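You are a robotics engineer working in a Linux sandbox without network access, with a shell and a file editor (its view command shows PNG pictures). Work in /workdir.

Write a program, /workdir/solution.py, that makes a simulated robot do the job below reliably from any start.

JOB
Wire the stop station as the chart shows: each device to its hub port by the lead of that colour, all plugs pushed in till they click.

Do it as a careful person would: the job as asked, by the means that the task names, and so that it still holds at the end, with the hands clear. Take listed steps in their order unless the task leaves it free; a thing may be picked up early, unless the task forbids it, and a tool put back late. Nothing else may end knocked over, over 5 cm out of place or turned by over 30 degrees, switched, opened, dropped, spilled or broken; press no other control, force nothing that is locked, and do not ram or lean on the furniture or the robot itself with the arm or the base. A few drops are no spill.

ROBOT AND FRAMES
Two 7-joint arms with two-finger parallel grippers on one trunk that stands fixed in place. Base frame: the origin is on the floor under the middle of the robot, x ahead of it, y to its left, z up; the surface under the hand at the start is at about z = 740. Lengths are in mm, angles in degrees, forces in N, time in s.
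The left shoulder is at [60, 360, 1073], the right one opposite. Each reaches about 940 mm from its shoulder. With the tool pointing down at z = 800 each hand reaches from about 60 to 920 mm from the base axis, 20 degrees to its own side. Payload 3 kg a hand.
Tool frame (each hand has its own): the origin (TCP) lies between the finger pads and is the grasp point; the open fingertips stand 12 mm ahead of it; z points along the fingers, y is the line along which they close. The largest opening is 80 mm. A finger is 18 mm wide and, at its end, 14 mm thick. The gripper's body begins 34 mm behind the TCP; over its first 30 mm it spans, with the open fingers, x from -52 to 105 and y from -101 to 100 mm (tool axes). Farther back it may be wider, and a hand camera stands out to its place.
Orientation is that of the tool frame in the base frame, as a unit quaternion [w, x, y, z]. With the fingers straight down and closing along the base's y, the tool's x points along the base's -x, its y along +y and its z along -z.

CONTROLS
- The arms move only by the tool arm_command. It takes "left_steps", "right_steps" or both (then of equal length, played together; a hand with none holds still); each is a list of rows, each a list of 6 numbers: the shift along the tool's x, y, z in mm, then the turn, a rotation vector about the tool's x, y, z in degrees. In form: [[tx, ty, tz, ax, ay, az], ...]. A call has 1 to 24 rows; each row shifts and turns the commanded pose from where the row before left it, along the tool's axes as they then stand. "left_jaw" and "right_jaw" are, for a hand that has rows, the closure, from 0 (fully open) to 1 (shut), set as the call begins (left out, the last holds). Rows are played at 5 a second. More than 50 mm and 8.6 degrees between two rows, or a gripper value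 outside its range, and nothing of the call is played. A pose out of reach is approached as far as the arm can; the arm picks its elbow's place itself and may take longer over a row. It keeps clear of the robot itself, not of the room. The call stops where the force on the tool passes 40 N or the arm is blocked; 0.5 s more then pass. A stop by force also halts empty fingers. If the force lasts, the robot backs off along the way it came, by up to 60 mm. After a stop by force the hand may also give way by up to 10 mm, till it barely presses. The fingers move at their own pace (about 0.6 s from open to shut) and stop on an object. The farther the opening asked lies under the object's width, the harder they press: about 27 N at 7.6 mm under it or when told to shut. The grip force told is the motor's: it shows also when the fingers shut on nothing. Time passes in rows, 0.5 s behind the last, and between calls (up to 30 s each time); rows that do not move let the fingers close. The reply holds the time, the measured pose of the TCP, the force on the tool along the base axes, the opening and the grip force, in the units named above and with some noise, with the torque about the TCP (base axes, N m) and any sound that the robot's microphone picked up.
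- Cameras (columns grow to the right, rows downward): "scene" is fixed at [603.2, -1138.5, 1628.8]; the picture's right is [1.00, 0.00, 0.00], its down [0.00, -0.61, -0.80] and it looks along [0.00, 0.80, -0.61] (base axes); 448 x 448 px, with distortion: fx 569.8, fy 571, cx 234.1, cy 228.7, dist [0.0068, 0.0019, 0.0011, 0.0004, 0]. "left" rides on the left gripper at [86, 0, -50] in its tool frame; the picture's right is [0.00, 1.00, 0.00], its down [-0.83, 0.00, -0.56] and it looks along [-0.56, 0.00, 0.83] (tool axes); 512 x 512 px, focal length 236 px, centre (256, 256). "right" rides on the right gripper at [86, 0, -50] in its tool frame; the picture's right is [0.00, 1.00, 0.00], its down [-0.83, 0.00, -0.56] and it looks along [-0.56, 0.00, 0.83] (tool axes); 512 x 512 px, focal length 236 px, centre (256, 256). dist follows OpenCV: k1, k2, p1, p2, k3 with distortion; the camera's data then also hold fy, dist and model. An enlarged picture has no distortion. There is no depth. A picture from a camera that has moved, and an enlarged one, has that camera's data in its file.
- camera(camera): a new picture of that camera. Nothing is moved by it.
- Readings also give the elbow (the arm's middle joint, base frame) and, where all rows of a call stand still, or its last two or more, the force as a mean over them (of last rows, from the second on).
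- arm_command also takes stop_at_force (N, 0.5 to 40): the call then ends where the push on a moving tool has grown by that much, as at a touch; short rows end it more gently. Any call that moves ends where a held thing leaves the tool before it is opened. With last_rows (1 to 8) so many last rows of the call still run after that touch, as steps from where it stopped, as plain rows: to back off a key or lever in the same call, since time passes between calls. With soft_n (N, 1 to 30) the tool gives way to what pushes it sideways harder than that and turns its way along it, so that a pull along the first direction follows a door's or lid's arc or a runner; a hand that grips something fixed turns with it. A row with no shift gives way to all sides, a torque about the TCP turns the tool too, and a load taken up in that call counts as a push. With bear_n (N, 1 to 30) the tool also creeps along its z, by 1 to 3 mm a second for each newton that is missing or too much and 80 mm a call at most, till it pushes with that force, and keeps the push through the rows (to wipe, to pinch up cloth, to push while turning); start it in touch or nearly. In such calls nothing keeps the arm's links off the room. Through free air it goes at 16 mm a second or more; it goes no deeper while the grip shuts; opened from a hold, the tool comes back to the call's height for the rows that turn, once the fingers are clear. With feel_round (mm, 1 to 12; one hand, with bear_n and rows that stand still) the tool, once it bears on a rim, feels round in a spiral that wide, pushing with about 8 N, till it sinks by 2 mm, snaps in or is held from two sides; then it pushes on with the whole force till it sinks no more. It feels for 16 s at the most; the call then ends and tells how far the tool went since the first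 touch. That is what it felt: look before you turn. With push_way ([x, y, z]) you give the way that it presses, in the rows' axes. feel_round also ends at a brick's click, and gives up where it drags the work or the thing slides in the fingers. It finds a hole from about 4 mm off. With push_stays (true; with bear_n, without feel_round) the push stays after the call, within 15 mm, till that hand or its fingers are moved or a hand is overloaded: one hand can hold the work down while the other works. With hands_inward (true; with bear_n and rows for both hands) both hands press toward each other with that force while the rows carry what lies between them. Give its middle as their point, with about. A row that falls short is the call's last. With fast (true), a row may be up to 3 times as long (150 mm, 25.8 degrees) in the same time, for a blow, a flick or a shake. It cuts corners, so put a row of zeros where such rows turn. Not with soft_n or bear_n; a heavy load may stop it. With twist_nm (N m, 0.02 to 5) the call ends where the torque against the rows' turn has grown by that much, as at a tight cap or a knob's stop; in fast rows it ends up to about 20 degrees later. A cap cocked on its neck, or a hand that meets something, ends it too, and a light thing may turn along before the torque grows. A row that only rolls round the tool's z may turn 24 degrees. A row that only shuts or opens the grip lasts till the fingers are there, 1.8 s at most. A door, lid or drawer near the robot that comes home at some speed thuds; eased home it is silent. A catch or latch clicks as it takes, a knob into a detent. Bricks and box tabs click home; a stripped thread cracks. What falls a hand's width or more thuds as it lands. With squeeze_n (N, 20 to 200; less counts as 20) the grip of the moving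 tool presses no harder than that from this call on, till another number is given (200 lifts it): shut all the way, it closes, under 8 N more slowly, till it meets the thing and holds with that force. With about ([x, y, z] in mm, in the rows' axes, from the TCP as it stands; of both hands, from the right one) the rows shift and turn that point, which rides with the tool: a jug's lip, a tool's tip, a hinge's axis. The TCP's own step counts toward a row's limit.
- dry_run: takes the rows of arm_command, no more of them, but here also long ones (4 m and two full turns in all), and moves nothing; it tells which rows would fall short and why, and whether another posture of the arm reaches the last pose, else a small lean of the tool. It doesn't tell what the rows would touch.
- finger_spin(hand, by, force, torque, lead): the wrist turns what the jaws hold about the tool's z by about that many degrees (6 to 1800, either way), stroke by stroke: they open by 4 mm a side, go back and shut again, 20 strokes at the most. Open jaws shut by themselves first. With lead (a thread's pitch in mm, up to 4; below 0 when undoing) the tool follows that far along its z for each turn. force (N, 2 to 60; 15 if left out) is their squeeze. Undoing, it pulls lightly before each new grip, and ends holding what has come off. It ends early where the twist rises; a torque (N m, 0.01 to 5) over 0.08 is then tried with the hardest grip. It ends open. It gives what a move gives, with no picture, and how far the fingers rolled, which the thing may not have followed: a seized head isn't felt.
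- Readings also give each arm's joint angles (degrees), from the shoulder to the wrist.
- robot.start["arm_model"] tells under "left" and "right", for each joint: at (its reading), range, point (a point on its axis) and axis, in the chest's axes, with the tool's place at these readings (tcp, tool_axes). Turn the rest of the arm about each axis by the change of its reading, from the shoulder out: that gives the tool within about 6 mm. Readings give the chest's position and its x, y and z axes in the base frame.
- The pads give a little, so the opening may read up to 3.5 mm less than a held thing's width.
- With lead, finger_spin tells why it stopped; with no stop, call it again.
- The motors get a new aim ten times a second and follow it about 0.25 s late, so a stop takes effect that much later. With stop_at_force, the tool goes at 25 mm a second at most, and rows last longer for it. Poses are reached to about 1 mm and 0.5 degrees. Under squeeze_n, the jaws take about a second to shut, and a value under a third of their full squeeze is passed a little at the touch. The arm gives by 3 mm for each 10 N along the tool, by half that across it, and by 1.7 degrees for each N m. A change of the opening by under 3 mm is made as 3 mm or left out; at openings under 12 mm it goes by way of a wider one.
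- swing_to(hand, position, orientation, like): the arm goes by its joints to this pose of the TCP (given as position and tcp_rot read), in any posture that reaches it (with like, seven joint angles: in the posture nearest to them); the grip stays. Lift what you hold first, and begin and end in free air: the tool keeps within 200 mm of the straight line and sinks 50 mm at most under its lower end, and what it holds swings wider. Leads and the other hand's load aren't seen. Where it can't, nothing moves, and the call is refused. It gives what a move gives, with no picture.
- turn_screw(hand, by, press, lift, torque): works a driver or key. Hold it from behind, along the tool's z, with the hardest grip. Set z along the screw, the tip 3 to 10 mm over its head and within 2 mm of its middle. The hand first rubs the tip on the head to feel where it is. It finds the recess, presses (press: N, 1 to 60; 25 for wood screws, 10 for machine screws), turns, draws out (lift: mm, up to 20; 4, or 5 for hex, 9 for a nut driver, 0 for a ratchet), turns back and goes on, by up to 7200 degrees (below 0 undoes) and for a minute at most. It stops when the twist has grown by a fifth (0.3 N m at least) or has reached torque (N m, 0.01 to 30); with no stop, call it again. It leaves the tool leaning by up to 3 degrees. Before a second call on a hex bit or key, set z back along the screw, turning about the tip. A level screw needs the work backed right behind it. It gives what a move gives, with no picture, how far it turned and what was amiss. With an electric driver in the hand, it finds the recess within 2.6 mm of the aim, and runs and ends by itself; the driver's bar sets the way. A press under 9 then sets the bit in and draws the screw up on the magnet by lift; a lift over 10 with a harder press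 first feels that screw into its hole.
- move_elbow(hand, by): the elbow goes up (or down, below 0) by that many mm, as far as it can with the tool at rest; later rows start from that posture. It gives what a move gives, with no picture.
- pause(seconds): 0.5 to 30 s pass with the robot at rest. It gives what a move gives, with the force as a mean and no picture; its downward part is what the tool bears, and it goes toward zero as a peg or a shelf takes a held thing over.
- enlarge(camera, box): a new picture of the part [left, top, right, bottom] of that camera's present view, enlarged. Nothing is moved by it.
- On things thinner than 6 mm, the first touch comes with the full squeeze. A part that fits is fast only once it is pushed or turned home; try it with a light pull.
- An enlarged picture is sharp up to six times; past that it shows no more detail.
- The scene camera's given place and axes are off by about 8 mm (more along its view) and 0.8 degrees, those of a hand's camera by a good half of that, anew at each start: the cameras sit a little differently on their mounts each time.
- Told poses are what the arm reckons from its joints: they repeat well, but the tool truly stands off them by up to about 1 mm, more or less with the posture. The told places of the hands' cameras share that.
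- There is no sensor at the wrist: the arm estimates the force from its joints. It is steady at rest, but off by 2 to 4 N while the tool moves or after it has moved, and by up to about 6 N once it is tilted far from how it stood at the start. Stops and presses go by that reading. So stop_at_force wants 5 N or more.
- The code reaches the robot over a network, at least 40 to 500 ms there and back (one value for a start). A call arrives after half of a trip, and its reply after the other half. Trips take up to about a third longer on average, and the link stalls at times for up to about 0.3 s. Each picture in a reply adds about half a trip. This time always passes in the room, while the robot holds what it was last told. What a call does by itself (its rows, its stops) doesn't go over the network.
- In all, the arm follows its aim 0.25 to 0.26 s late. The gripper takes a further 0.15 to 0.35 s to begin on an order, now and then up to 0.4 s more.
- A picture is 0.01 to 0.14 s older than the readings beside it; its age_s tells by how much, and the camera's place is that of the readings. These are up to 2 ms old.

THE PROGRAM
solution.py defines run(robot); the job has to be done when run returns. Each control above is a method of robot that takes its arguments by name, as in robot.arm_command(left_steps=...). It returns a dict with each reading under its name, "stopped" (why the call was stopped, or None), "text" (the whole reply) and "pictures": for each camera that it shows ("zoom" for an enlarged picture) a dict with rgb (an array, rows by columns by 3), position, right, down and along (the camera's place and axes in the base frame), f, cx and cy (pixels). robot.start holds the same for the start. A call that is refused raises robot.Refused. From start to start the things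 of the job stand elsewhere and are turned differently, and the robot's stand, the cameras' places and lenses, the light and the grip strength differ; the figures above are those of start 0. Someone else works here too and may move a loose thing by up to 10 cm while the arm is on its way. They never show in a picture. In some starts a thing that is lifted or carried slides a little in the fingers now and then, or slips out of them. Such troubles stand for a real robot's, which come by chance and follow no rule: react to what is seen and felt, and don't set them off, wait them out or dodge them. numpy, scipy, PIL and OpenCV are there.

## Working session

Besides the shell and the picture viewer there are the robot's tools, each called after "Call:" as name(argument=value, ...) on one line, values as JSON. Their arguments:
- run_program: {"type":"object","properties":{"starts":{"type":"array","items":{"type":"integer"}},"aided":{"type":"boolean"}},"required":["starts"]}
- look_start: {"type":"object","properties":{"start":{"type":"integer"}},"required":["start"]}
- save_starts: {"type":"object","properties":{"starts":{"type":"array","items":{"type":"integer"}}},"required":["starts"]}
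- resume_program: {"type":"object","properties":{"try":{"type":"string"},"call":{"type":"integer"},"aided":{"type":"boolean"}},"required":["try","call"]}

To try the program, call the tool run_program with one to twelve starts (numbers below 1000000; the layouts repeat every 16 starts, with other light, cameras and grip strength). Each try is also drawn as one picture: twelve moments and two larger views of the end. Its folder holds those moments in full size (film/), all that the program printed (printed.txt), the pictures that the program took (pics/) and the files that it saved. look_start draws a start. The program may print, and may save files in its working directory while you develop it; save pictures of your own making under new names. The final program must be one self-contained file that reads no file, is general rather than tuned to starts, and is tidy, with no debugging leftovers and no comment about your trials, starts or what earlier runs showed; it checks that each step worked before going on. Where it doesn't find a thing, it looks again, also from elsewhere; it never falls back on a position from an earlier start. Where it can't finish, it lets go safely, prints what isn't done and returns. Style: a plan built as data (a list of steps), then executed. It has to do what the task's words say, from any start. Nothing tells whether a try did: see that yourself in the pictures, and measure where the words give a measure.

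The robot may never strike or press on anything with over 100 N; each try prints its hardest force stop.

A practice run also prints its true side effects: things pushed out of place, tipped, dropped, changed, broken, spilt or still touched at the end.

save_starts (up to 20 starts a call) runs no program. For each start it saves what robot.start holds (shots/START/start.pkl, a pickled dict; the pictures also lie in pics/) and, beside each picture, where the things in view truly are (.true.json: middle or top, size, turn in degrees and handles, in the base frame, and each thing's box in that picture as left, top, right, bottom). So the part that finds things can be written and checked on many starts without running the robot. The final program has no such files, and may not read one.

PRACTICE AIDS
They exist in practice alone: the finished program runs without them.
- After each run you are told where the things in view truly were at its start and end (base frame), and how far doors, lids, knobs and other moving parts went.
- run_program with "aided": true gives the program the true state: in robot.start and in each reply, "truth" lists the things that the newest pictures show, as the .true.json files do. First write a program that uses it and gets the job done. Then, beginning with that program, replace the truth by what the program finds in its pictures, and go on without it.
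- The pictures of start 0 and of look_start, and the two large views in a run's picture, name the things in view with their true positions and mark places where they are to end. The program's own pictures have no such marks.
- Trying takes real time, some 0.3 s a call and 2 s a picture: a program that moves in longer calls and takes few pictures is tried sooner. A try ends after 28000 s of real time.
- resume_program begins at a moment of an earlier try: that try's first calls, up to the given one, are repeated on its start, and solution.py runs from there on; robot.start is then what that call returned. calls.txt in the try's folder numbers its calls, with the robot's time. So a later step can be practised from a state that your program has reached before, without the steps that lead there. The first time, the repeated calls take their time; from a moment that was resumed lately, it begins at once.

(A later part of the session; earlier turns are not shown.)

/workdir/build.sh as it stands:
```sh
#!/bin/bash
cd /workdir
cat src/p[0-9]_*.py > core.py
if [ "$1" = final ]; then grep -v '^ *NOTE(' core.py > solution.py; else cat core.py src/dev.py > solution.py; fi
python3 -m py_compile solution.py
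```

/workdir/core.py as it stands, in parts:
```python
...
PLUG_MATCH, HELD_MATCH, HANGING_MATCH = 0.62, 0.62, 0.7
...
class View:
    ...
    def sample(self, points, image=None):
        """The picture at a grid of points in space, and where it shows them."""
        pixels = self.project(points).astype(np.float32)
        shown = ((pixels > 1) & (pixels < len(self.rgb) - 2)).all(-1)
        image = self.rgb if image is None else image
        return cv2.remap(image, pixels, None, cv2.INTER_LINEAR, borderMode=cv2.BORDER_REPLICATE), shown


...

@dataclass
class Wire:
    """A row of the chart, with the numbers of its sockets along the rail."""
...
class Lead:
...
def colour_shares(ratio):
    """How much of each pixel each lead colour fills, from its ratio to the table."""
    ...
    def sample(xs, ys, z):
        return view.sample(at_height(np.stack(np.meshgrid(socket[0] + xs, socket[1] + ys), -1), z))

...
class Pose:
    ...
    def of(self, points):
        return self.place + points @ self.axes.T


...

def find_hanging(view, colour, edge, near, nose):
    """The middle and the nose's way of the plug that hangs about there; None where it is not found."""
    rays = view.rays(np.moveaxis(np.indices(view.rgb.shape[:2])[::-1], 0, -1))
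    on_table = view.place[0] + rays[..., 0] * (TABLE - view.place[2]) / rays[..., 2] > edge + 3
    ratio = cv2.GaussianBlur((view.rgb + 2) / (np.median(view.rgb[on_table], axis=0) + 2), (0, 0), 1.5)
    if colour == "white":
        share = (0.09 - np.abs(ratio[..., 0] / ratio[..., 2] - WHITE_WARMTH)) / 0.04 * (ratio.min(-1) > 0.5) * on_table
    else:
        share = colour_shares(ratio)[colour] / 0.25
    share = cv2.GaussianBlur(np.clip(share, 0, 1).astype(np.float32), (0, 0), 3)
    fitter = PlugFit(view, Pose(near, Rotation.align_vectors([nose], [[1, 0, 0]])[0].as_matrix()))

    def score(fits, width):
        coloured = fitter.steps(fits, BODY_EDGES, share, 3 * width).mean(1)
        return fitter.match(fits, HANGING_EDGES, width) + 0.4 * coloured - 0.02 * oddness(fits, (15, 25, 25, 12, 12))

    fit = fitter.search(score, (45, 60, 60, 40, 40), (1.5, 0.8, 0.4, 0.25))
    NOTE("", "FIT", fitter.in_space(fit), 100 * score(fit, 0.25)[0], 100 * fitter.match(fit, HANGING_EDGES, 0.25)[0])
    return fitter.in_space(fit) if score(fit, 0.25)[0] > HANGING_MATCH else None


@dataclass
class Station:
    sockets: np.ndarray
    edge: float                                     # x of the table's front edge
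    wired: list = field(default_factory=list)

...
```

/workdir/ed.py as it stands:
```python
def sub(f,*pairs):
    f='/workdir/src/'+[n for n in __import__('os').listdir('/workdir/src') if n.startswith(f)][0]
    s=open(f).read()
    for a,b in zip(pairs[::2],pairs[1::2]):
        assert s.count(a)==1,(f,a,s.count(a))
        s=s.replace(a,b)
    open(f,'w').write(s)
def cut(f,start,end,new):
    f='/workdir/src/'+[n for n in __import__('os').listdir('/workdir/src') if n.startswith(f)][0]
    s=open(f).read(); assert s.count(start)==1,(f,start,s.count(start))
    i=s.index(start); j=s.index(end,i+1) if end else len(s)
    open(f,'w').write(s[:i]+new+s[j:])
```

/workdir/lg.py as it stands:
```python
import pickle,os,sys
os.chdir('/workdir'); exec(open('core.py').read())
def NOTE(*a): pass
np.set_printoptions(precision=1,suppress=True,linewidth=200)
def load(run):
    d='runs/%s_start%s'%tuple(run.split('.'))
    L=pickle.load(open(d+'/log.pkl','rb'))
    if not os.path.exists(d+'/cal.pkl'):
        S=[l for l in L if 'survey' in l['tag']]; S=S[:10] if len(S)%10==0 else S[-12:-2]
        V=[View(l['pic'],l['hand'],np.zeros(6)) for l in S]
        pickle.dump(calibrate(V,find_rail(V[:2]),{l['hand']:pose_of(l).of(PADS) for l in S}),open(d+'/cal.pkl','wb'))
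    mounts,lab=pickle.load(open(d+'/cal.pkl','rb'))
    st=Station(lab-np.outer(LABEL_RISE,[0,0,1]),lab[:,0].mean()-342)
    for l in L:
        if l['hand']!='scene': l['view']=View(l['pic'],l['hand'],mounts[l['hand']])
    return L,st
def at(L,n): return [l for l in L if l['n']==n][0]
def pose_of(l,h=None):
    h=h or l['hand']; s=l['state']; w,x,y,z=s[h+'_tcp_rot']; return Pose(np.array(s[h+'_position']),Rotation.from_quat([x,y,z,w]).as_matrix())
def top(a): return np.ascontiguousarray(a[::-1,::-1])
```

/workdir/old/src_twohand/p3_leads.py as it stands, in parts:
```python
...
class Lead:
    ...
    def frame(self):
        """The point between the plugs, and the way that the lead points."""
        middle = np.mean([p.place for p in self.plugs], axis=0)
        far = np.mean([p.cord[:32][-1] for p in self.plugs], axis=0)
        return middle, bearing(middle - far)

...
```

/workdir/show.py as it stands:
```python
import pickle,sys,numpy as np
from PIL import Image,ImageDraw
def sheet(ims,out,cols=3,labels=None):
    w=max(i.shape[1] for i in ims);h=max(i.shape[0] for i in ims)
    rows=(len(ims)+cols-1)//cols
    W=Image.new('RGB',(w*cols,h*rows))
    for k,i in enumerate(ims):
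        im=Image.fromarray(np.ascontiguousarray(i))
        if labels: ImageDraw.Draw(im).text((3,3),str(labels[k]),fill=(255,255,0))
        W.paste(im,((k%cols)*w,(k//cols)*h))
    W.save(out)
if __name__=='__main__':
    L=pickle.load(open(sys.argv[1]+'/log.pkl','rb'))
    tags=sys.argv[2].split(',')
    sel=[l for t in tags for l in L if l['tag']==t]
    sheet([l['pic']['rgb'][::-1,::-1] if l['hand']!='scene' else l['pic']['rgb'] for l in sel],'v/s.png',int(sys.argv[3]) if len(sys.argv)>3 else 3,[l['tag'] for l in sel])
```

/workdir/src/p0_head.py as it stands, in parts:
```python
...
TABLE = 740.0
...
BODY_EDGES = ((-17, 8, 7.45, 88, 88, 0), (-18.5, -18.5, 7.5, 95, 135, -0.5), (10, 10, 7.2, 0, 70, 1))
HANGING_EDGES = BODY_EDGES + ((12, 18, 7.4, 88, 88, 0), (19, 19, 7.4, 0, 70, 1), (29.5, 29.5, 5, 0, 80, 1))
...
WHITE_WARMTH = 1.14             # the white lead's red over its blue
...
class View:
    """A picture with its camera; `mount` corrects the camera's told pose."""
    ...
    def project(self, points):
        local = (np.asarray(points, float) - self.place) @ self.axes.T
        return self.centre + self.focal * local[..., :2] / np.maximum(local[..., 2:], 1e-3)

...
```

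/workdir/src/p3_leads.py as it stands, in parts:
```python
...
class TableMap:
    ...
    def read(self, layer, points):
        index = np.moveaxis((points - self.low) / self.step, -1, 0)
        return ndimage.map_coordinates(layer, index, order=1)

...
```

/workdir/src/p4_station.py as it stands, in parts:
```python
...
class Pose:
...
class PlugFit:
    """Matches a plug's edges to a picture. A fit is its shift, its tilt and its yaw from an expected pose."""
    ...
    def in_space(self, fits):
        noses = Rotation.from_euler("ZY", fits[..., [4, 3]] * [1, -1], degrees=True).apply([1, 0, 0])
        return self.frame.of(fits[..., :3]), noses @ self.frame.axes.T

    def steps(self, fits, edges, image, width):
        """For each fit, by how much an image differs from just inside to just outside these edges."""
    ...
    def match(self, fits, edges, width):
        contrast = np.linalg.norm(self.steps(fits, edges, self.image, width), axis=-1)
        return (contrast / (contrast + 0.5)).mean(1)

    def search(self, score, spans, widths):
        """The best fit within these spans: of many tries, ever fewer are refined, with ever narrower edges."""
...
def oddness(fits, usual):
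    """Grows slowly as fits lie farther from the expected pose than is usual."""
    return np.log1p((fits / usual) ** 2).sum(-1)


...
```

```bash
cd /workdir && cat > t48.py <<'E'
exec(open('lg.py').read())
import glob
for f in sorted(glob.glob('hangs/*.pkl')):
    S=[d for d in pickle.load(open(f,'rb')) if d['colour']=='white']
    out=[]
    for d in S[:2]+S[-1:]:
        v=View(d['pic'],d['hand'],d['mount'])
        rays = v.rays(np.moveaxis(np.indices(v.rgb.shape[:2])[::-1], 0, -1))
        hit=v.place+rays*(TABLE - v.place[2]) / rays[..., 2:]
        on=(hit[...,0]>d['edge']+3)&(rays[...,2]<0)
        ratio = cv2.GaussianBlur((v.rgb + 2) / (np.median(v.rgb[on], axis=0) + 2), (0, 0), 2)
        a=100*np.log(ratio[...,0]/ratio[...,2]); b=100*np.log(ratio[...,1]**2/ratio[...,0]/ratio[...,2])
        p=v.project(np.array(d['true']['centre'])+[0,0,4]).round().astype(int).clip(0,511)
        fl=(~on)&(hit[...,0]>d['edge']-60)&(hit[...,0]<d['edge']-8)&(rays[...,2]<0)
        out.append('%s plug %3.0f %3.0f %.2f floor %s %s %.2f tab %2.0f'%(d['hand'][0],a[p[1],p[0]],b[p[1],p[0]],ratio[p[1],p[0],1],np.percentile(a[fl],[10,50]).round().astype(int) if fl.any() else '',np.median(b[fl]).round() if fl.any() else '',np.median(ratio[fl][:,1]) if fl.any() else 0,np.percentile(a[on],85)))
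    print(f[6:-4],' | '.join(out[::2]))
E
python3 t48.py
```

```text
033.48 l plug  15   3 0.73 floor [13 14] -1.0 1.11 tab  4 | l plug  17   5 0.75 floor [ 9 12] -1.0 1.07 tab  6
033.49 r plug  13   3 0.73 floor [14 17] -2.0 1.13 tab  2 | r plug  14   2 0.91 floor [13 15] -1.0 1.15 tab  1
033.50 r plug  13   0 1.13 floor [14 16] -3.0 1.07 tab  6 | r plug  11  -1 1.33 floor [12 14] -3.0 1.12 tab  0
033.51 r plug  13  -0 1.13 floor [15 16] -3.0 1.11 tab  2 | r plug  14   1 0.87 floor [15 16] -4.0 1.15 tab  2
033.52 r plug  13  -0 1.11 floor [13 15] -2.0 1.15 tab  1 | r plug  14   1 1.15 floor [13 15] -2.0 1.16 tab  1
033.53 r plug  16  -0 0.94 floor [12 14] -3.0 1.12 tab  2 | r plug  15  -0 0.87 floor [11 13] -4.0 1.14 tab  2
033.54 r plug  13  -0 0.92 floor [14 15] -3.0 1.12 tab  1 | l plug   9   1 0.95 floor [11 12] -3.0 1.14 tab  4
033.55 r plug  15   2 1.23 floor [15 17] -1.0 1.12 tab  2 | l plug  11   1 0.92 floor [11 12] -3.0 1.09 tab  7
033.57 r plug  10   3 0.93 floor [11 13] -1.0 1.12 tab  0 | l plug  13   1 0.93 floor [12 13] -1.0 1.11 tab  1
033.59 r plug  15   0 0.95 floor [14 16] -3.0 1.09 tab  2 | r plug  15   1 0.86 floor [13 15] -3.0 1.09 tab  2
033.60 r plug   9   2 1.03 floor [12 13] -2.0 1.11 tab  1 | l plug  10   3 0.91 floor [11 12] -1.0 1.09 tab  2
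033.62 r plug  10  -2 1.68 floor [13 15] -3.0 1.12 tab  2 | r plug  12  -1 0.88 floor [13 15] -3.0 1.11 tab  2
034.56 l plug  14   3 0.70 floor [11 12] -3.0 1.09 tab  8 | r plug  15  -0 0.97 floor [14 16] -2.0 1.11 tab  2
034.58 r plug  13   3 0.93 floor [14 15] -2.0 1.11 tab  2 | l plug   9   2 0.71 floor [12 13] -2.0 1.09 tab  2
034.61 r plug  14   2 1.08 floor [15 16] -1.0 1.17 tab  9 | l plug  10   3 0.72 floor [13 13] -1.0 1.13 tab  3
034.63 r plug  17   1 0.92 floor [12 15] -1.0 1.16 tab  1 | r plug  12  -0 1.43 floor [11 16] -1.0 1.05 tab  1
034.66 
034.68 l plug   5   3 0.72 floor [ 9 10] -3.0 1.13 tab  1 | r plug  15   1 0.88 floor [14 15] -1.0 1.13 tab  2
034.71 l plug  12   5 0.74 floor [11 12] -1.0 1.11 tab  2 | r plug  15   1 0.84 floor [13 15] -2.0 1.06 tab  2
034.73 l plug  13   3 0.84 floor [12 12] -2.0 1.11 tab  3 | r plug  12   1 0.88 floor [13 16] -1.0 1.09 tab  1
034.76 r plug  10  -0 1.08 floor [12 14] -3.0 1.10 tab  7 | l plug  12   5 0.70 floor [12 12] -1.0 1.09 tab  6
034.78 r plug  13   3 1.02 floor [11 15] -1.0 1.06 tab  2 | l plug  10   3 0.74 floor [10 11] -2.0 1.11 tab  1
035.56 l plug   7   1 0.66 floor [10 11] -3.0 1.07 tab  7 | r plug  13   1 0.88 floor [14 17] -1.0 1.08 tab  2
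035.61 r plug  12  -0 0.86 floor [14 16] -4.0 1.16 tab  6 | r plug  12  -1 0.92 floor [14 15] -4.0 1.16 tab  2
035.66 r plug  12  -1 1.08 floor [14 16] -2.0 1.09 tab  2 | r plug  13   0 1.06 floor [12 16] -2.0 1.01 tab  2
035.71 r plug  13   1 1.04 floor [12 14] -2.0 1.07 tab  2 | l plug  11   4 0.70 floor [12 12] -1.0 1.09 tab  2
036.56 r plug  11  -0 1.15 floor [12 14] -2.0 1.12 tab  1 | l plug  10   2 0.67 floor [12 12] -2.0 1.07 tab  6
036.66 r plug  12   2 1.22 floor [14 16] -0.0 1.12 tab  2 | l plug  11   3 0.80 floor [11 12] -2.0 1.08 tab  2
036.71 r plug  14   4 1.01 floor [12 14] -0.0 1.06 tab  1 | l plug  11   4 0.76 floor [11 12] -2.0 1.08 tab  4
036.76 r plug  12  -0 1.10 floor [14 15] -2.0 1.10 tab  1 | l plug  11   3 0.69 floor [12 13] -1.0 1.08 tab  6
036.78 l plug  13   4 0.80 floor [10 11] -2.0 1.11 tab  1 | r plug  13   2 0.92 floor [13 15] -1.0 1.05 tab  2
037.66 r plug  11   0 1.24 floor [15 17] -2.0 1.04 tab  3 | r plug  13   1 1.04 floor [12 14] -2.0 1.13 tab  0
037.78 r plug  16   3 0.87 floor [14 16] -2.0 1.04 tab  3 | r plug  17   2 0.89 floor [12 15] -1.0 1.06 tab  2
038.80 
038.81 r plug  15   4 0.92 floor [13 15] -2.0 1.12 tab -0 | l plug  14   5 0.68 floor [12 12] -2.0 1.08 tab  2
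038.82 r plug  10   1 1.18 floor [13 15] -1.0 1.06 tab  1 | l plug  10   3 0.68 floor [13 13] -1.0 1.11 tab  3
038.83 r plug   1   2 0.92 floor [14 15] -2.0 1.07 tab  1 | r plug  11   3 0.86 floor [12 14] -2.0 1.13 tab  1
038.84 r plug   9  -0 1.15 floor [12 13] -1.0 1.09 tab  1 | l plug  14   4 0.72 floor [12 13] -1.0 1.11 tab  3
038.85 r plug  -1  -4 1.03 floor [14 16] -5.0 1.12 tab  1 | r plug  14   0 0.81 floor [14 16] -4.0 1.17 tab  2
038.86 r plug  14   3 0.94 floor [16 17] -2.0 1.12 tab  2 | r plug  12  -0 0.96 floor [15 17] -3.0 1.15 tab  2
038.87 r plug  12  -0 0.99 floor [12 14] -3.0 1.07 tab -1 | l plug  10   4 0.70 floor [11 12] -2.0 1.10 tab  6
038.88 l plug  15   8 0.79 floor [12 12] -1.0 1.10 tab  3 | r plug  10   1 1.04 floor [12 14] -2.0 1.03 tab -0
038.89 r plug  18   1 1.04 floor [16 17] -3.0 1.09 tab  3 | l plug  17   2 0.88 floor [14 15] -3.0 1.13 tab  3
038.90 r plug  13   0 1.34 floor [15 17] -2.0 1.13 tab  2 | l plug  10   4 0.66 floor [13 13] -2.0 1.07 tab  3
038.98 r plug  10   1 1.16 floor [13 14] -1.0 1.06 tab  2 | l plug  14   2 1.11 floor [12 13] -1.0 1.10 tab  2
```

```bash
cd /workdir && cat > t49.py <<'E'
exec(open('lg.py').read())
import glob,time
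def fh(view, colour, edge, near, nose, var):
    rays = view.rays(np.moveaxis(np.indices(view.rgb.shape[:2])[::-1], 0, -1))
    on_table = (edge + 3 - view.place[0]) * -rays[..., 2] < rays[..., 0] * (view.place[2]-TABLE)
    on_table &= rays[...,2]<0
    ratio = cv2.GaussianBlur((view.rgb + 2) / (np.median(view.rgb[on_table], axis=0) + 2), (0, 0), 1.5)
    share = (0.09 - np.abs(ratio[..., 0] / ratio[..., 2] - WHITE_WARMTH)) / 0.04 * (ratio.min(-1) > 0.5)
    if var==0: share=share*on_table
    share = cv2.GaussianBlur(np.clip(share, 0, 1).astype(np.float32), (0, 0), 3)
    if var: share[~on_table]=np.nan
    fitter = PlugFit(view, Pose(near, Rotation.align_vectors([nose], [[1, 0, 0]])[0].as_matrix()))
    def score(fits, width):
        c = fitter.steps(fits, BODY_EDGES, share, 3 * width)
        if var==1:
            k = np.linalg.norm(fitter.steps(fits, BODY_EDGES, fitter.image, width), axis=-1)
            c=np.where(np.isnan(c),k/(k+0.5),c)
        if var==2: c=np.nan_to_num(c,nan=0.5)
        if var==3: c=np.nan_to_num(c,nan=0.3)
        return fitter.match(fits, HANGING_EDGES, width) + 0.4 * c.mean(1) - 0.02 * oddness(fits, (15, 25, 25, 12, 12))
    fit = fitter.search(score, (45, 60, 60, 40, 40), (1.5, 0.8, 0.4, 0.25))
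    return fitter.in_space(fit), score(fit, 0.25)[0], fitter.match(fit, HANGING_EDGES, 0.25)[0]
if __name__=='__main__':
  part=int(sys.argv[1]); R=[]
  for f in sorted(glob.glob('hangs/*.pkl'))[part::2]:
    for d in pickle.load(open(f,'rb')):
        if d['colour']!='white': continue
        v=View(d['pic'],d['hand'],d['mount']); row=[]
        for var in eval(sys.argv[2]):
            (m,n),s,k=fh(v,'white',d['edge'],d['near'],d['nose'],var)
            row.append((np.linalg.norm(m-d['true']['centre']),np.degrees(np.arccos(-n[2]))-d['true']['tilt'],s,k))
        R.append((d['run'],d['n'],np.array(row)))
  pickle.dump(R,open('r49_%d.pkl'%part,'wb'))
E
cat > t49r.py <<'E'
import pickle,numpy as np
np.set_printoptions(precision=2,suppress=True,linewidth=200)
R=pickle.load(open('r49_0.pkl','rb'))+pickle.load(open('r49_1.pkl','rb')); A=np.array([r[2] for r in R]); print(A.shape)
for v in range(A.shape[1]):
    a=A[:,v]; bad=(a[:,0]>6)|(abs(a[:,1])>12); print(v,'median',np.median(a[:,0]).round(2),'bad',bad.sum(),'bad accepted',(bad&(a[:,2]>.7)).sum(),'good rejected',(~bad&(a[:,2]<=.7)).sum(),'good score',np.percentile(a[~bad,2],[0,2,10,50]))
for r in sorted(R,key=lambda r:r[:2]):
    a=r[2]
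    if ((a[:,0]>6)|(abs(a[:,1])>12)|(a[:,2]<.72)).any(): print(r[0],r[1],' | '.join('%4.1f %3.0f %.2f %.2f'%tuple(x) for x in a))
E
export OMP_NUM_THREADS=1 OPENBLAS_NUM_THREADS=1; (timeout 1500 python3 t49.py 0 '(0,1,2,3)' > o1.txt 2>&1 & timeout 1500 python3 t49.py 1 '(0,1,2,3)' > o2.txt 2>&1; wait); cat o1.txt o2.txt; python3 t49r.py
```

```text
Still running in the background as job /tmp/bash_jobs.1000/34a9453e2509 (pid 10759).
```

```bash
cat /tmp/bash_jobs.1000/34a9453e2509/stdout /tmp/bash_jobs.1000/34a9453e2509/stderr
```

```text
(262, 4, 4)
0 median 1.77 bad 18 bad accepted 18 good rejected 4 good score [0.64 0.71 0.85 0.94]
1 median 1.78 bad 16 bad accepted 15 good rejected 0 good score [0.76 0.85 0.89 0.95]
2 median 1.73 bad 12 bad accepted 12 good rejected 0 good score [0.76 0.84 0.88 0.94]
3 median 1.8 bad 15 bad accepted 15 good rejected 0 good score [0.76 0.79 0.86 0.94]
033.48 46  1.4  -1 0.78 0.68 | 74.2  42 0.91 0.75 |  1.0  -1 0.81 0.67 |  1.4  -1 0.80 0.68
033.49 138 11.6   9 0.83 0.74 |  2.9   0 0.97 0.75 |  2.6   0 0.92 0.75 | 11.3   9 0.84 0.74
033.50 333  4.3   0 0.64 0.71 |  4.1   0 0.92 0.71 |  4.7   0 0.84 0.71 |  3.8   0 0.76 0.71
033.51 93  5.9   0 0.88 0.69 |  6.9   1 0.88 0.69 |  6.3   1 0.88 0.69 |  6.0   1 0.88 0.69
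033.62 88  6.2   1 0.93 0.74 |  6.1   1 0.93 0.74 |  6.4   1 0.93 0.74 |  6.5   1 0.93 0.74
034.56 189  8.2   2 0.88 0.70 |  7.5   2 0.88 0.70 |  2.4  -1 0.90 0.73 |  7.5   2 0.88 0.70
034.63 111 13.3  15 0.72 0.69 |  1.9   1 0.91 0.71 |  1.8   1 0.87 0.71 |  2.3   0 0.82 0.71
034.63 115 11.7  17 0.75 0.67 |  4.6  -1 0.92 0.70 |  3.5  -1 0.86 0.70 | 11.0  17 0.80 0.67
034.63 130  2.0   1 0.76 0.68 | 107.9  33 0.98 0.76 | 112.7  27 0.79 0.70 |  2.9   1 0.77 0.69
034.68 111  2.7  -1 0.71 0.69 |  3.5  -1 0.88 0.69 |  2.5  -1 0.85 0.69 |  2.5  -1 0.80 0.69
034.76 349 10.4  12 0.76 0.69 | 96.0  27 0.96 0.74 |  9.5  21 0.80 0.69 | 10.4  12 0.76 0.69
034.78 109  2.3   0 0.71 0.75 |  2.4   1 0.99 0.75 |  3.1   1 0.90 0.75 |  2.7   1 0.83 0.75
034.78 128  5.7  -3 0.75 0.65 | 108.1  25 0.94 0.74 |  7.6  -0 0.76 0.66 |  7.7  -0 0.76 0.66
035.56 226  2.7  -1 0.89 0.73 |  7.8   1 0.88 0.70 |  2.2  -0 0.89 0.73 |  7.1  -0 0.88 0.70
035.56 228  2.7  -0 0.90 0.72 |  1.9  -0 0.91 0.73 |  7.3   1 0.89 0.70 |  1.9  -0 0.90 0.72
035.66 413 11.8  18 0.71 0.65 | 14.1  19 0.70 0.62 | 14.7  18 0.72 0.66 | 11.8  18 0.71 0.65
035.66 415 18.3  18 0.74 0.65 | 16.1  18 0.74 0.65 | 22.2  19 0.72 0.63 | 16.2  18 0.74 0.65
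036.56 203  7.2   1 0.83 0.66 |  2.0   1 0.84 0.67 |  2.0   1 0.84 0.67 |  2.2   2 0.84 0.67
038.83 92 13.8   1 0.89 0.72 | 13.6   1 0.89 0.72 | 14.2   2 0.89 0.72 | 14.0   2 0.89 0.72
038.83 94 13.9   0 0.96 0.74 | 13.5   0 0.96 0.74 | 13.2   0 0.96 0.74 | 13.9   0 0.96 0.74
038.85 152 13.3  -1 0.92 0.72 | 13.4  -1 0.92 0.72 | 13.6  -1 0.92 0.73 | 13.5  -1 0.92 0.72
038.85 154  7.7  -1 0.95 0.73 |  7.7  -1 0.95 0.73 |  7.7  -1 0.95 0.73 |  7.8  -0 0.95 0.73
038.89 271 11.7  23 0.72 0.66 |  2.4   0 0.91 0.71 |  1.7   0 0.86 0.71 |  2.7  -0 0.81 0.71
038.89 273 14.6  19 0.81 0.66 |  2.0  -0 0.96 0.75 |  1.9  -1 0.92 0.75 |  1.9  -1 0.89 0.75
038.89 277 13.3  23 0.77 0.65 | 42.2  69 0.98 0.78 |  2.9  -1 0.89 0.75 |  2.3  -0 0.85 0.75
038.89 279 11.4  53 0.77 0.63 | 50.6  79 0.98 0.79 |  2.5   0 0.88 0.74 |  2.7   1 0.85 0.74
038.89 334  2.9  -0 0.66 0.75 |  3.8   0 0.95 0.75 |  1.5  -2 0.87 0.75 |  0.6  -2 0.79 0.75
038.89 342  3.9   0 0.67 0.76 |  3.5  -0 0.95 0.75 |  1.4  -2 0.86 0.74 |  1.3  -2 0.78 0.74
038.89 379  1.0  -2 0.67 0.75 |  4.7  -0 0.95 0.75 |  0.5  -2 0.86 0.75 |  1.6  -2 0.78 0.75
038.89 456 10.0 -14 0.72 0.67 |  1.9  -1 0.95 0.75 |  2.0  -1 0.88 0.75 | 10.2 -14 0.78 0.67
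```

```bash
cd /workdir && cat > t50.py <<'E'
exec(open('t49.py').read().split("if __name__")[0])
from show import sheet
ims=[];labs=[]
for run,n in (('034.63',130),('034.76',349),('034.78',128),('035.66',413),('035.66',415),('038.83',92),('038.85',152),('033.48',46)):
    d=[d for d in pickle.load(open('hangs/%s.pkl'%run,'rb')) if d['n']==n][0]
    v=View(d['pic'],d['hand'],d['mount']); (m,no),s,k=fh(v,'white',d['edge'],d['near'],d['nose'],2)
    im=v.rgb.astype(np.uint8).copy()
    for a in (-30,-19,10,19,30): cv2.circle(im,tuple(v.project(m+a*no).astype(int)),3,(255,0,0),-1)
    cv2.circle(im,tuple(v.project(np.array(d['true']['centre'])).astype(int)),3,(0,255,0),-1)
    ims.append(im[::-1,::-1]); labs.append('%s %d tilt %d'%(run,n,d['true']['tilt']))
sheet(ims,'v/s.png',4,labs)
E
python3 t50.py
```

```text
(no output)
```

View /workdir/v/s.png

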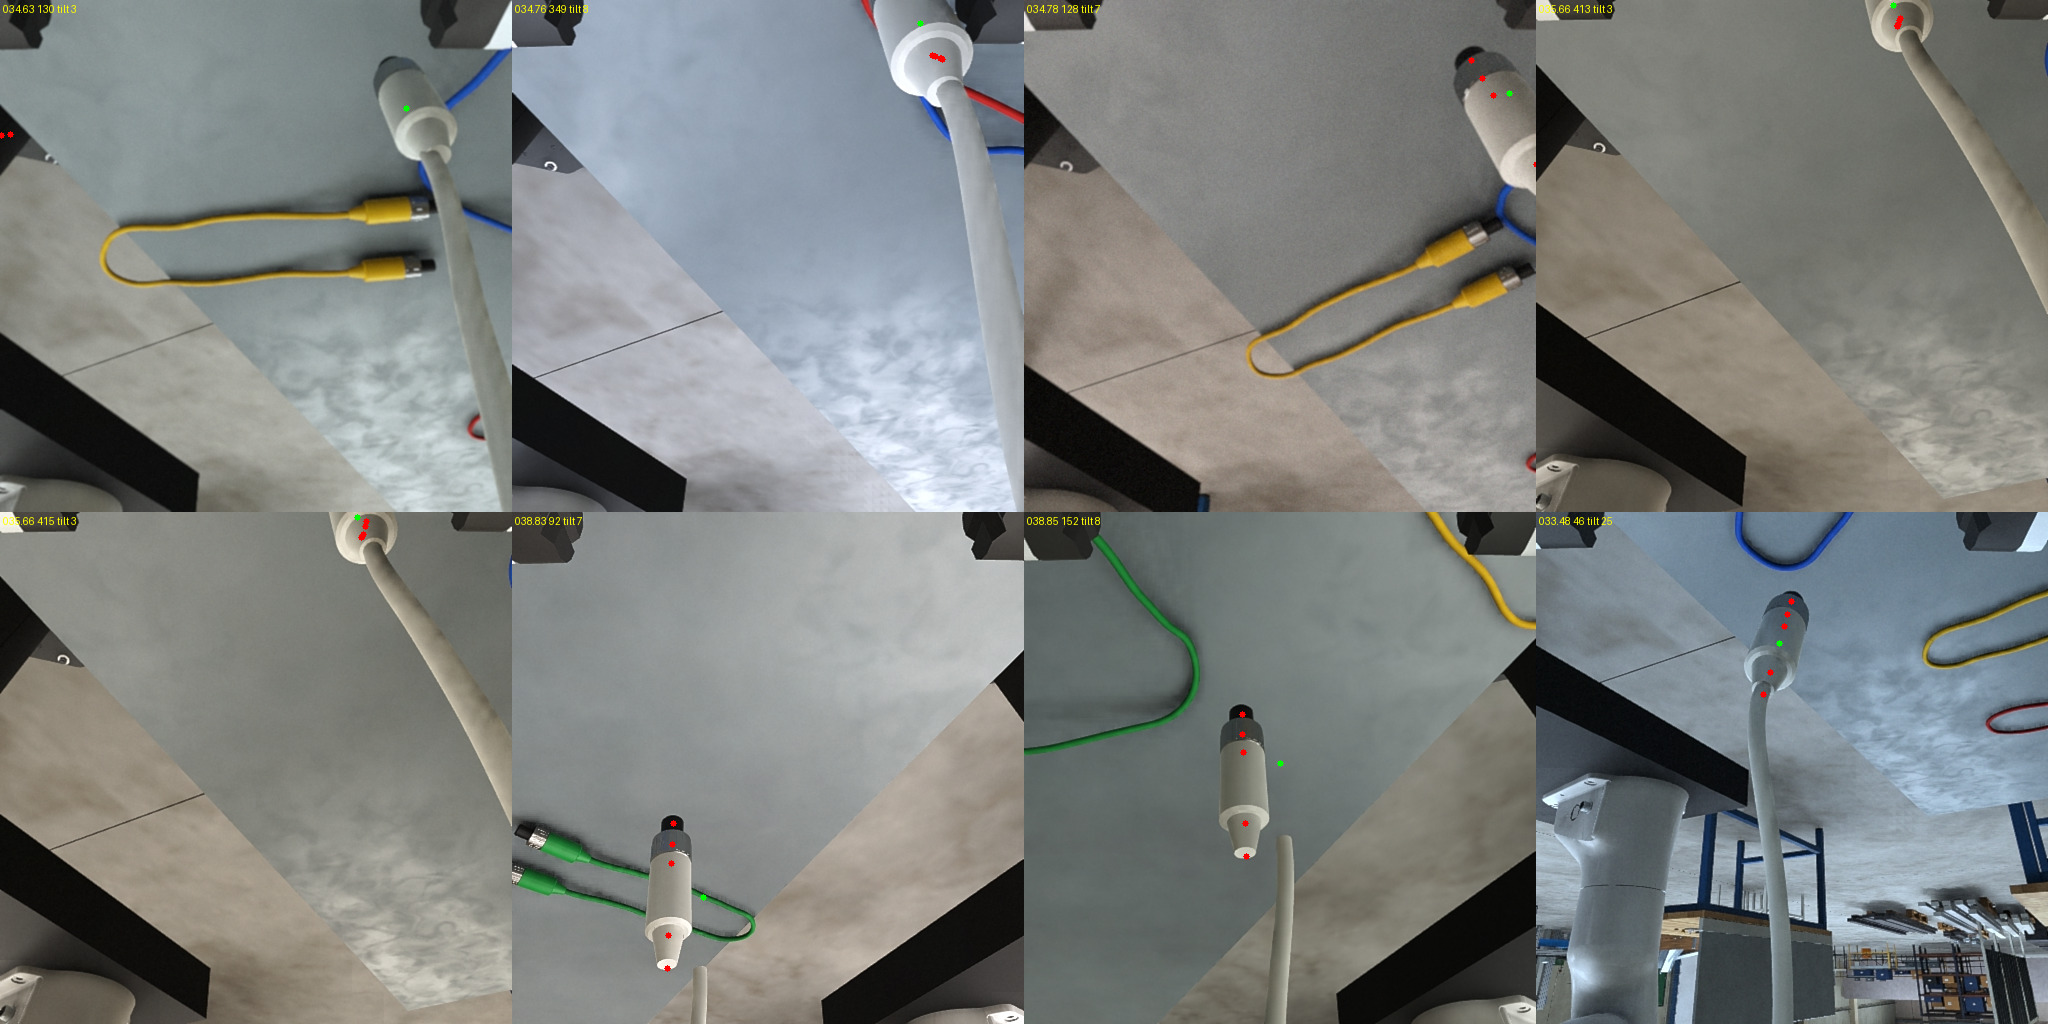

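```bash
cd /workdir && python3 - <<'E'
from ed import *
cut('p4','def find_hanging(','@dataclass\nclass Station','''def find_hanging(view, colour, edge, near, nose):
    """The middle and the nose's way of the plug that hangs about there; None where it is not found."""
    rays = view.rays(np.moveaxis(np.indices(view.rgb.shape[:2])[::-1], 0, -1))
    on_table = rays @ [view.place[2] - TABLE, 0, edge + 3 - view.place[0]] > 0
    ratio = cv2.GaussianBlur((view.rgb + 2) / (np.median(view.rgb[on_table], axis=0) + 2), (0, 0), 1.5)
    if colour == "white":
        share = (0.09 - np.abs(ratio[..., 0] / ratio[..., 2] - WHITE_WARMTH)) / 0.04 * (ratio.min(-1) > 0.5)
    else:
        share = colour_shares(ratio)[colour] / 0.25
    share = cv2.GaussianBlur(np.clip(share, 0, 1).astype(np.float32), (0, 0), 3)
    if colour == "white":
        share[~on_table] = np.nan       # the floor has the same hue, so that only edges tell before it
    fitter = PlugFit(view, Pose(near, Rotation.align_vectors([nose], [[1, 0, 0]])[0].as_matrix()))

    def score(fits, width):
        coloured = np.nan_to_num(fitter.steps(fits, BODY_EDGES, share, 3 * width), nan=0.45).mean(1)
        _, shown = view.sample(fitter.frame.of(np.atleast_2d(fits)[None, :, :3]))
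        return (fitter.match(fits, HANGING_EDGES, width) + 0.4 * coloured - 0.2 * ~shown[0]
                - 0.02 * oddness(fits, (15, 25, 25, 12, 12)))

    fit = fitter.search(score, (45, 60, 60, 40, 40), (1.5, 0.8, 0.4, 0.25))
    NOTE("", "FIT", fitter.in_space(fit), 100 * score(fit, 0.25)[0], 100 * fitter.match(fit, HANGING_EDGES, 0.25)[0])
    return fitter.in_space(fit) if score(fit, 0.25)[0] > HANGING_MATCH else None


''')
E
./build.sh; cp core.py core_t51.py; cat > t51.py <<'E'
exec(open('lg.py').read().replace('core.py','core_t51.py'))
import glob
last=[]
def NOTE(*a): last[:]=a
part=int(sys.argv[1]); R=[]
for f in sorted(glob.glob('hangs/*.pkl'))[part::2]:
    for d in pickle.load(open(f,'rb')):
        if d['colour']!='white': continue
        v=View(d['pic'],d['hand'],d['mount']); find_hanging(v,'white',d['edge'],d['near'],d['nose'])
        (m,n),s,k=last[2:]
        R.append((d['run'],d['n'],np.array([(np.linalg.norm(m-d['true']['centre']),np.degrees(np.arccos(-n[2]))-d['true']['tilt'],s/100,k/100)])))
pickle.dump(R,open('r49_%d.pkl'%part,'wb'))
E
export OMP_NUM_THREADS=1 OPENBLAS_NUM_THREADS=1; (timeout 560 python3 t51.py 0 > o1.txt 2>&1 & timeout 560 python3 t51.py 1 > o2.txt 2>&1; wait); cat o1.txt o2.txt; python3 t49r.py
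```

```text
(262, 1, 4)
0 median 1.76 bad 10 bad accepted 10 good rejected 0 good score [0.75 0.82 0.87 0.94]
033.62 88  6.1   1 0.93 0.74
034.56 189  7.7   2 0.88 0.70
034.63 115 11.4  17 0.83 0.66
034.76 349 14.2  22 0.76 0.64
035.66 413 11.2  18 0.72 0.66
035.66 415 19.0  19 0.73 0.64
038.83 92 14.0   2 0.89 0.72
038.83 94 13.6   0 0.96 0.73
038.85 152 13.6  -1 0.92 0.73
038.85 154  7.7  -1 0.95 0.73
```

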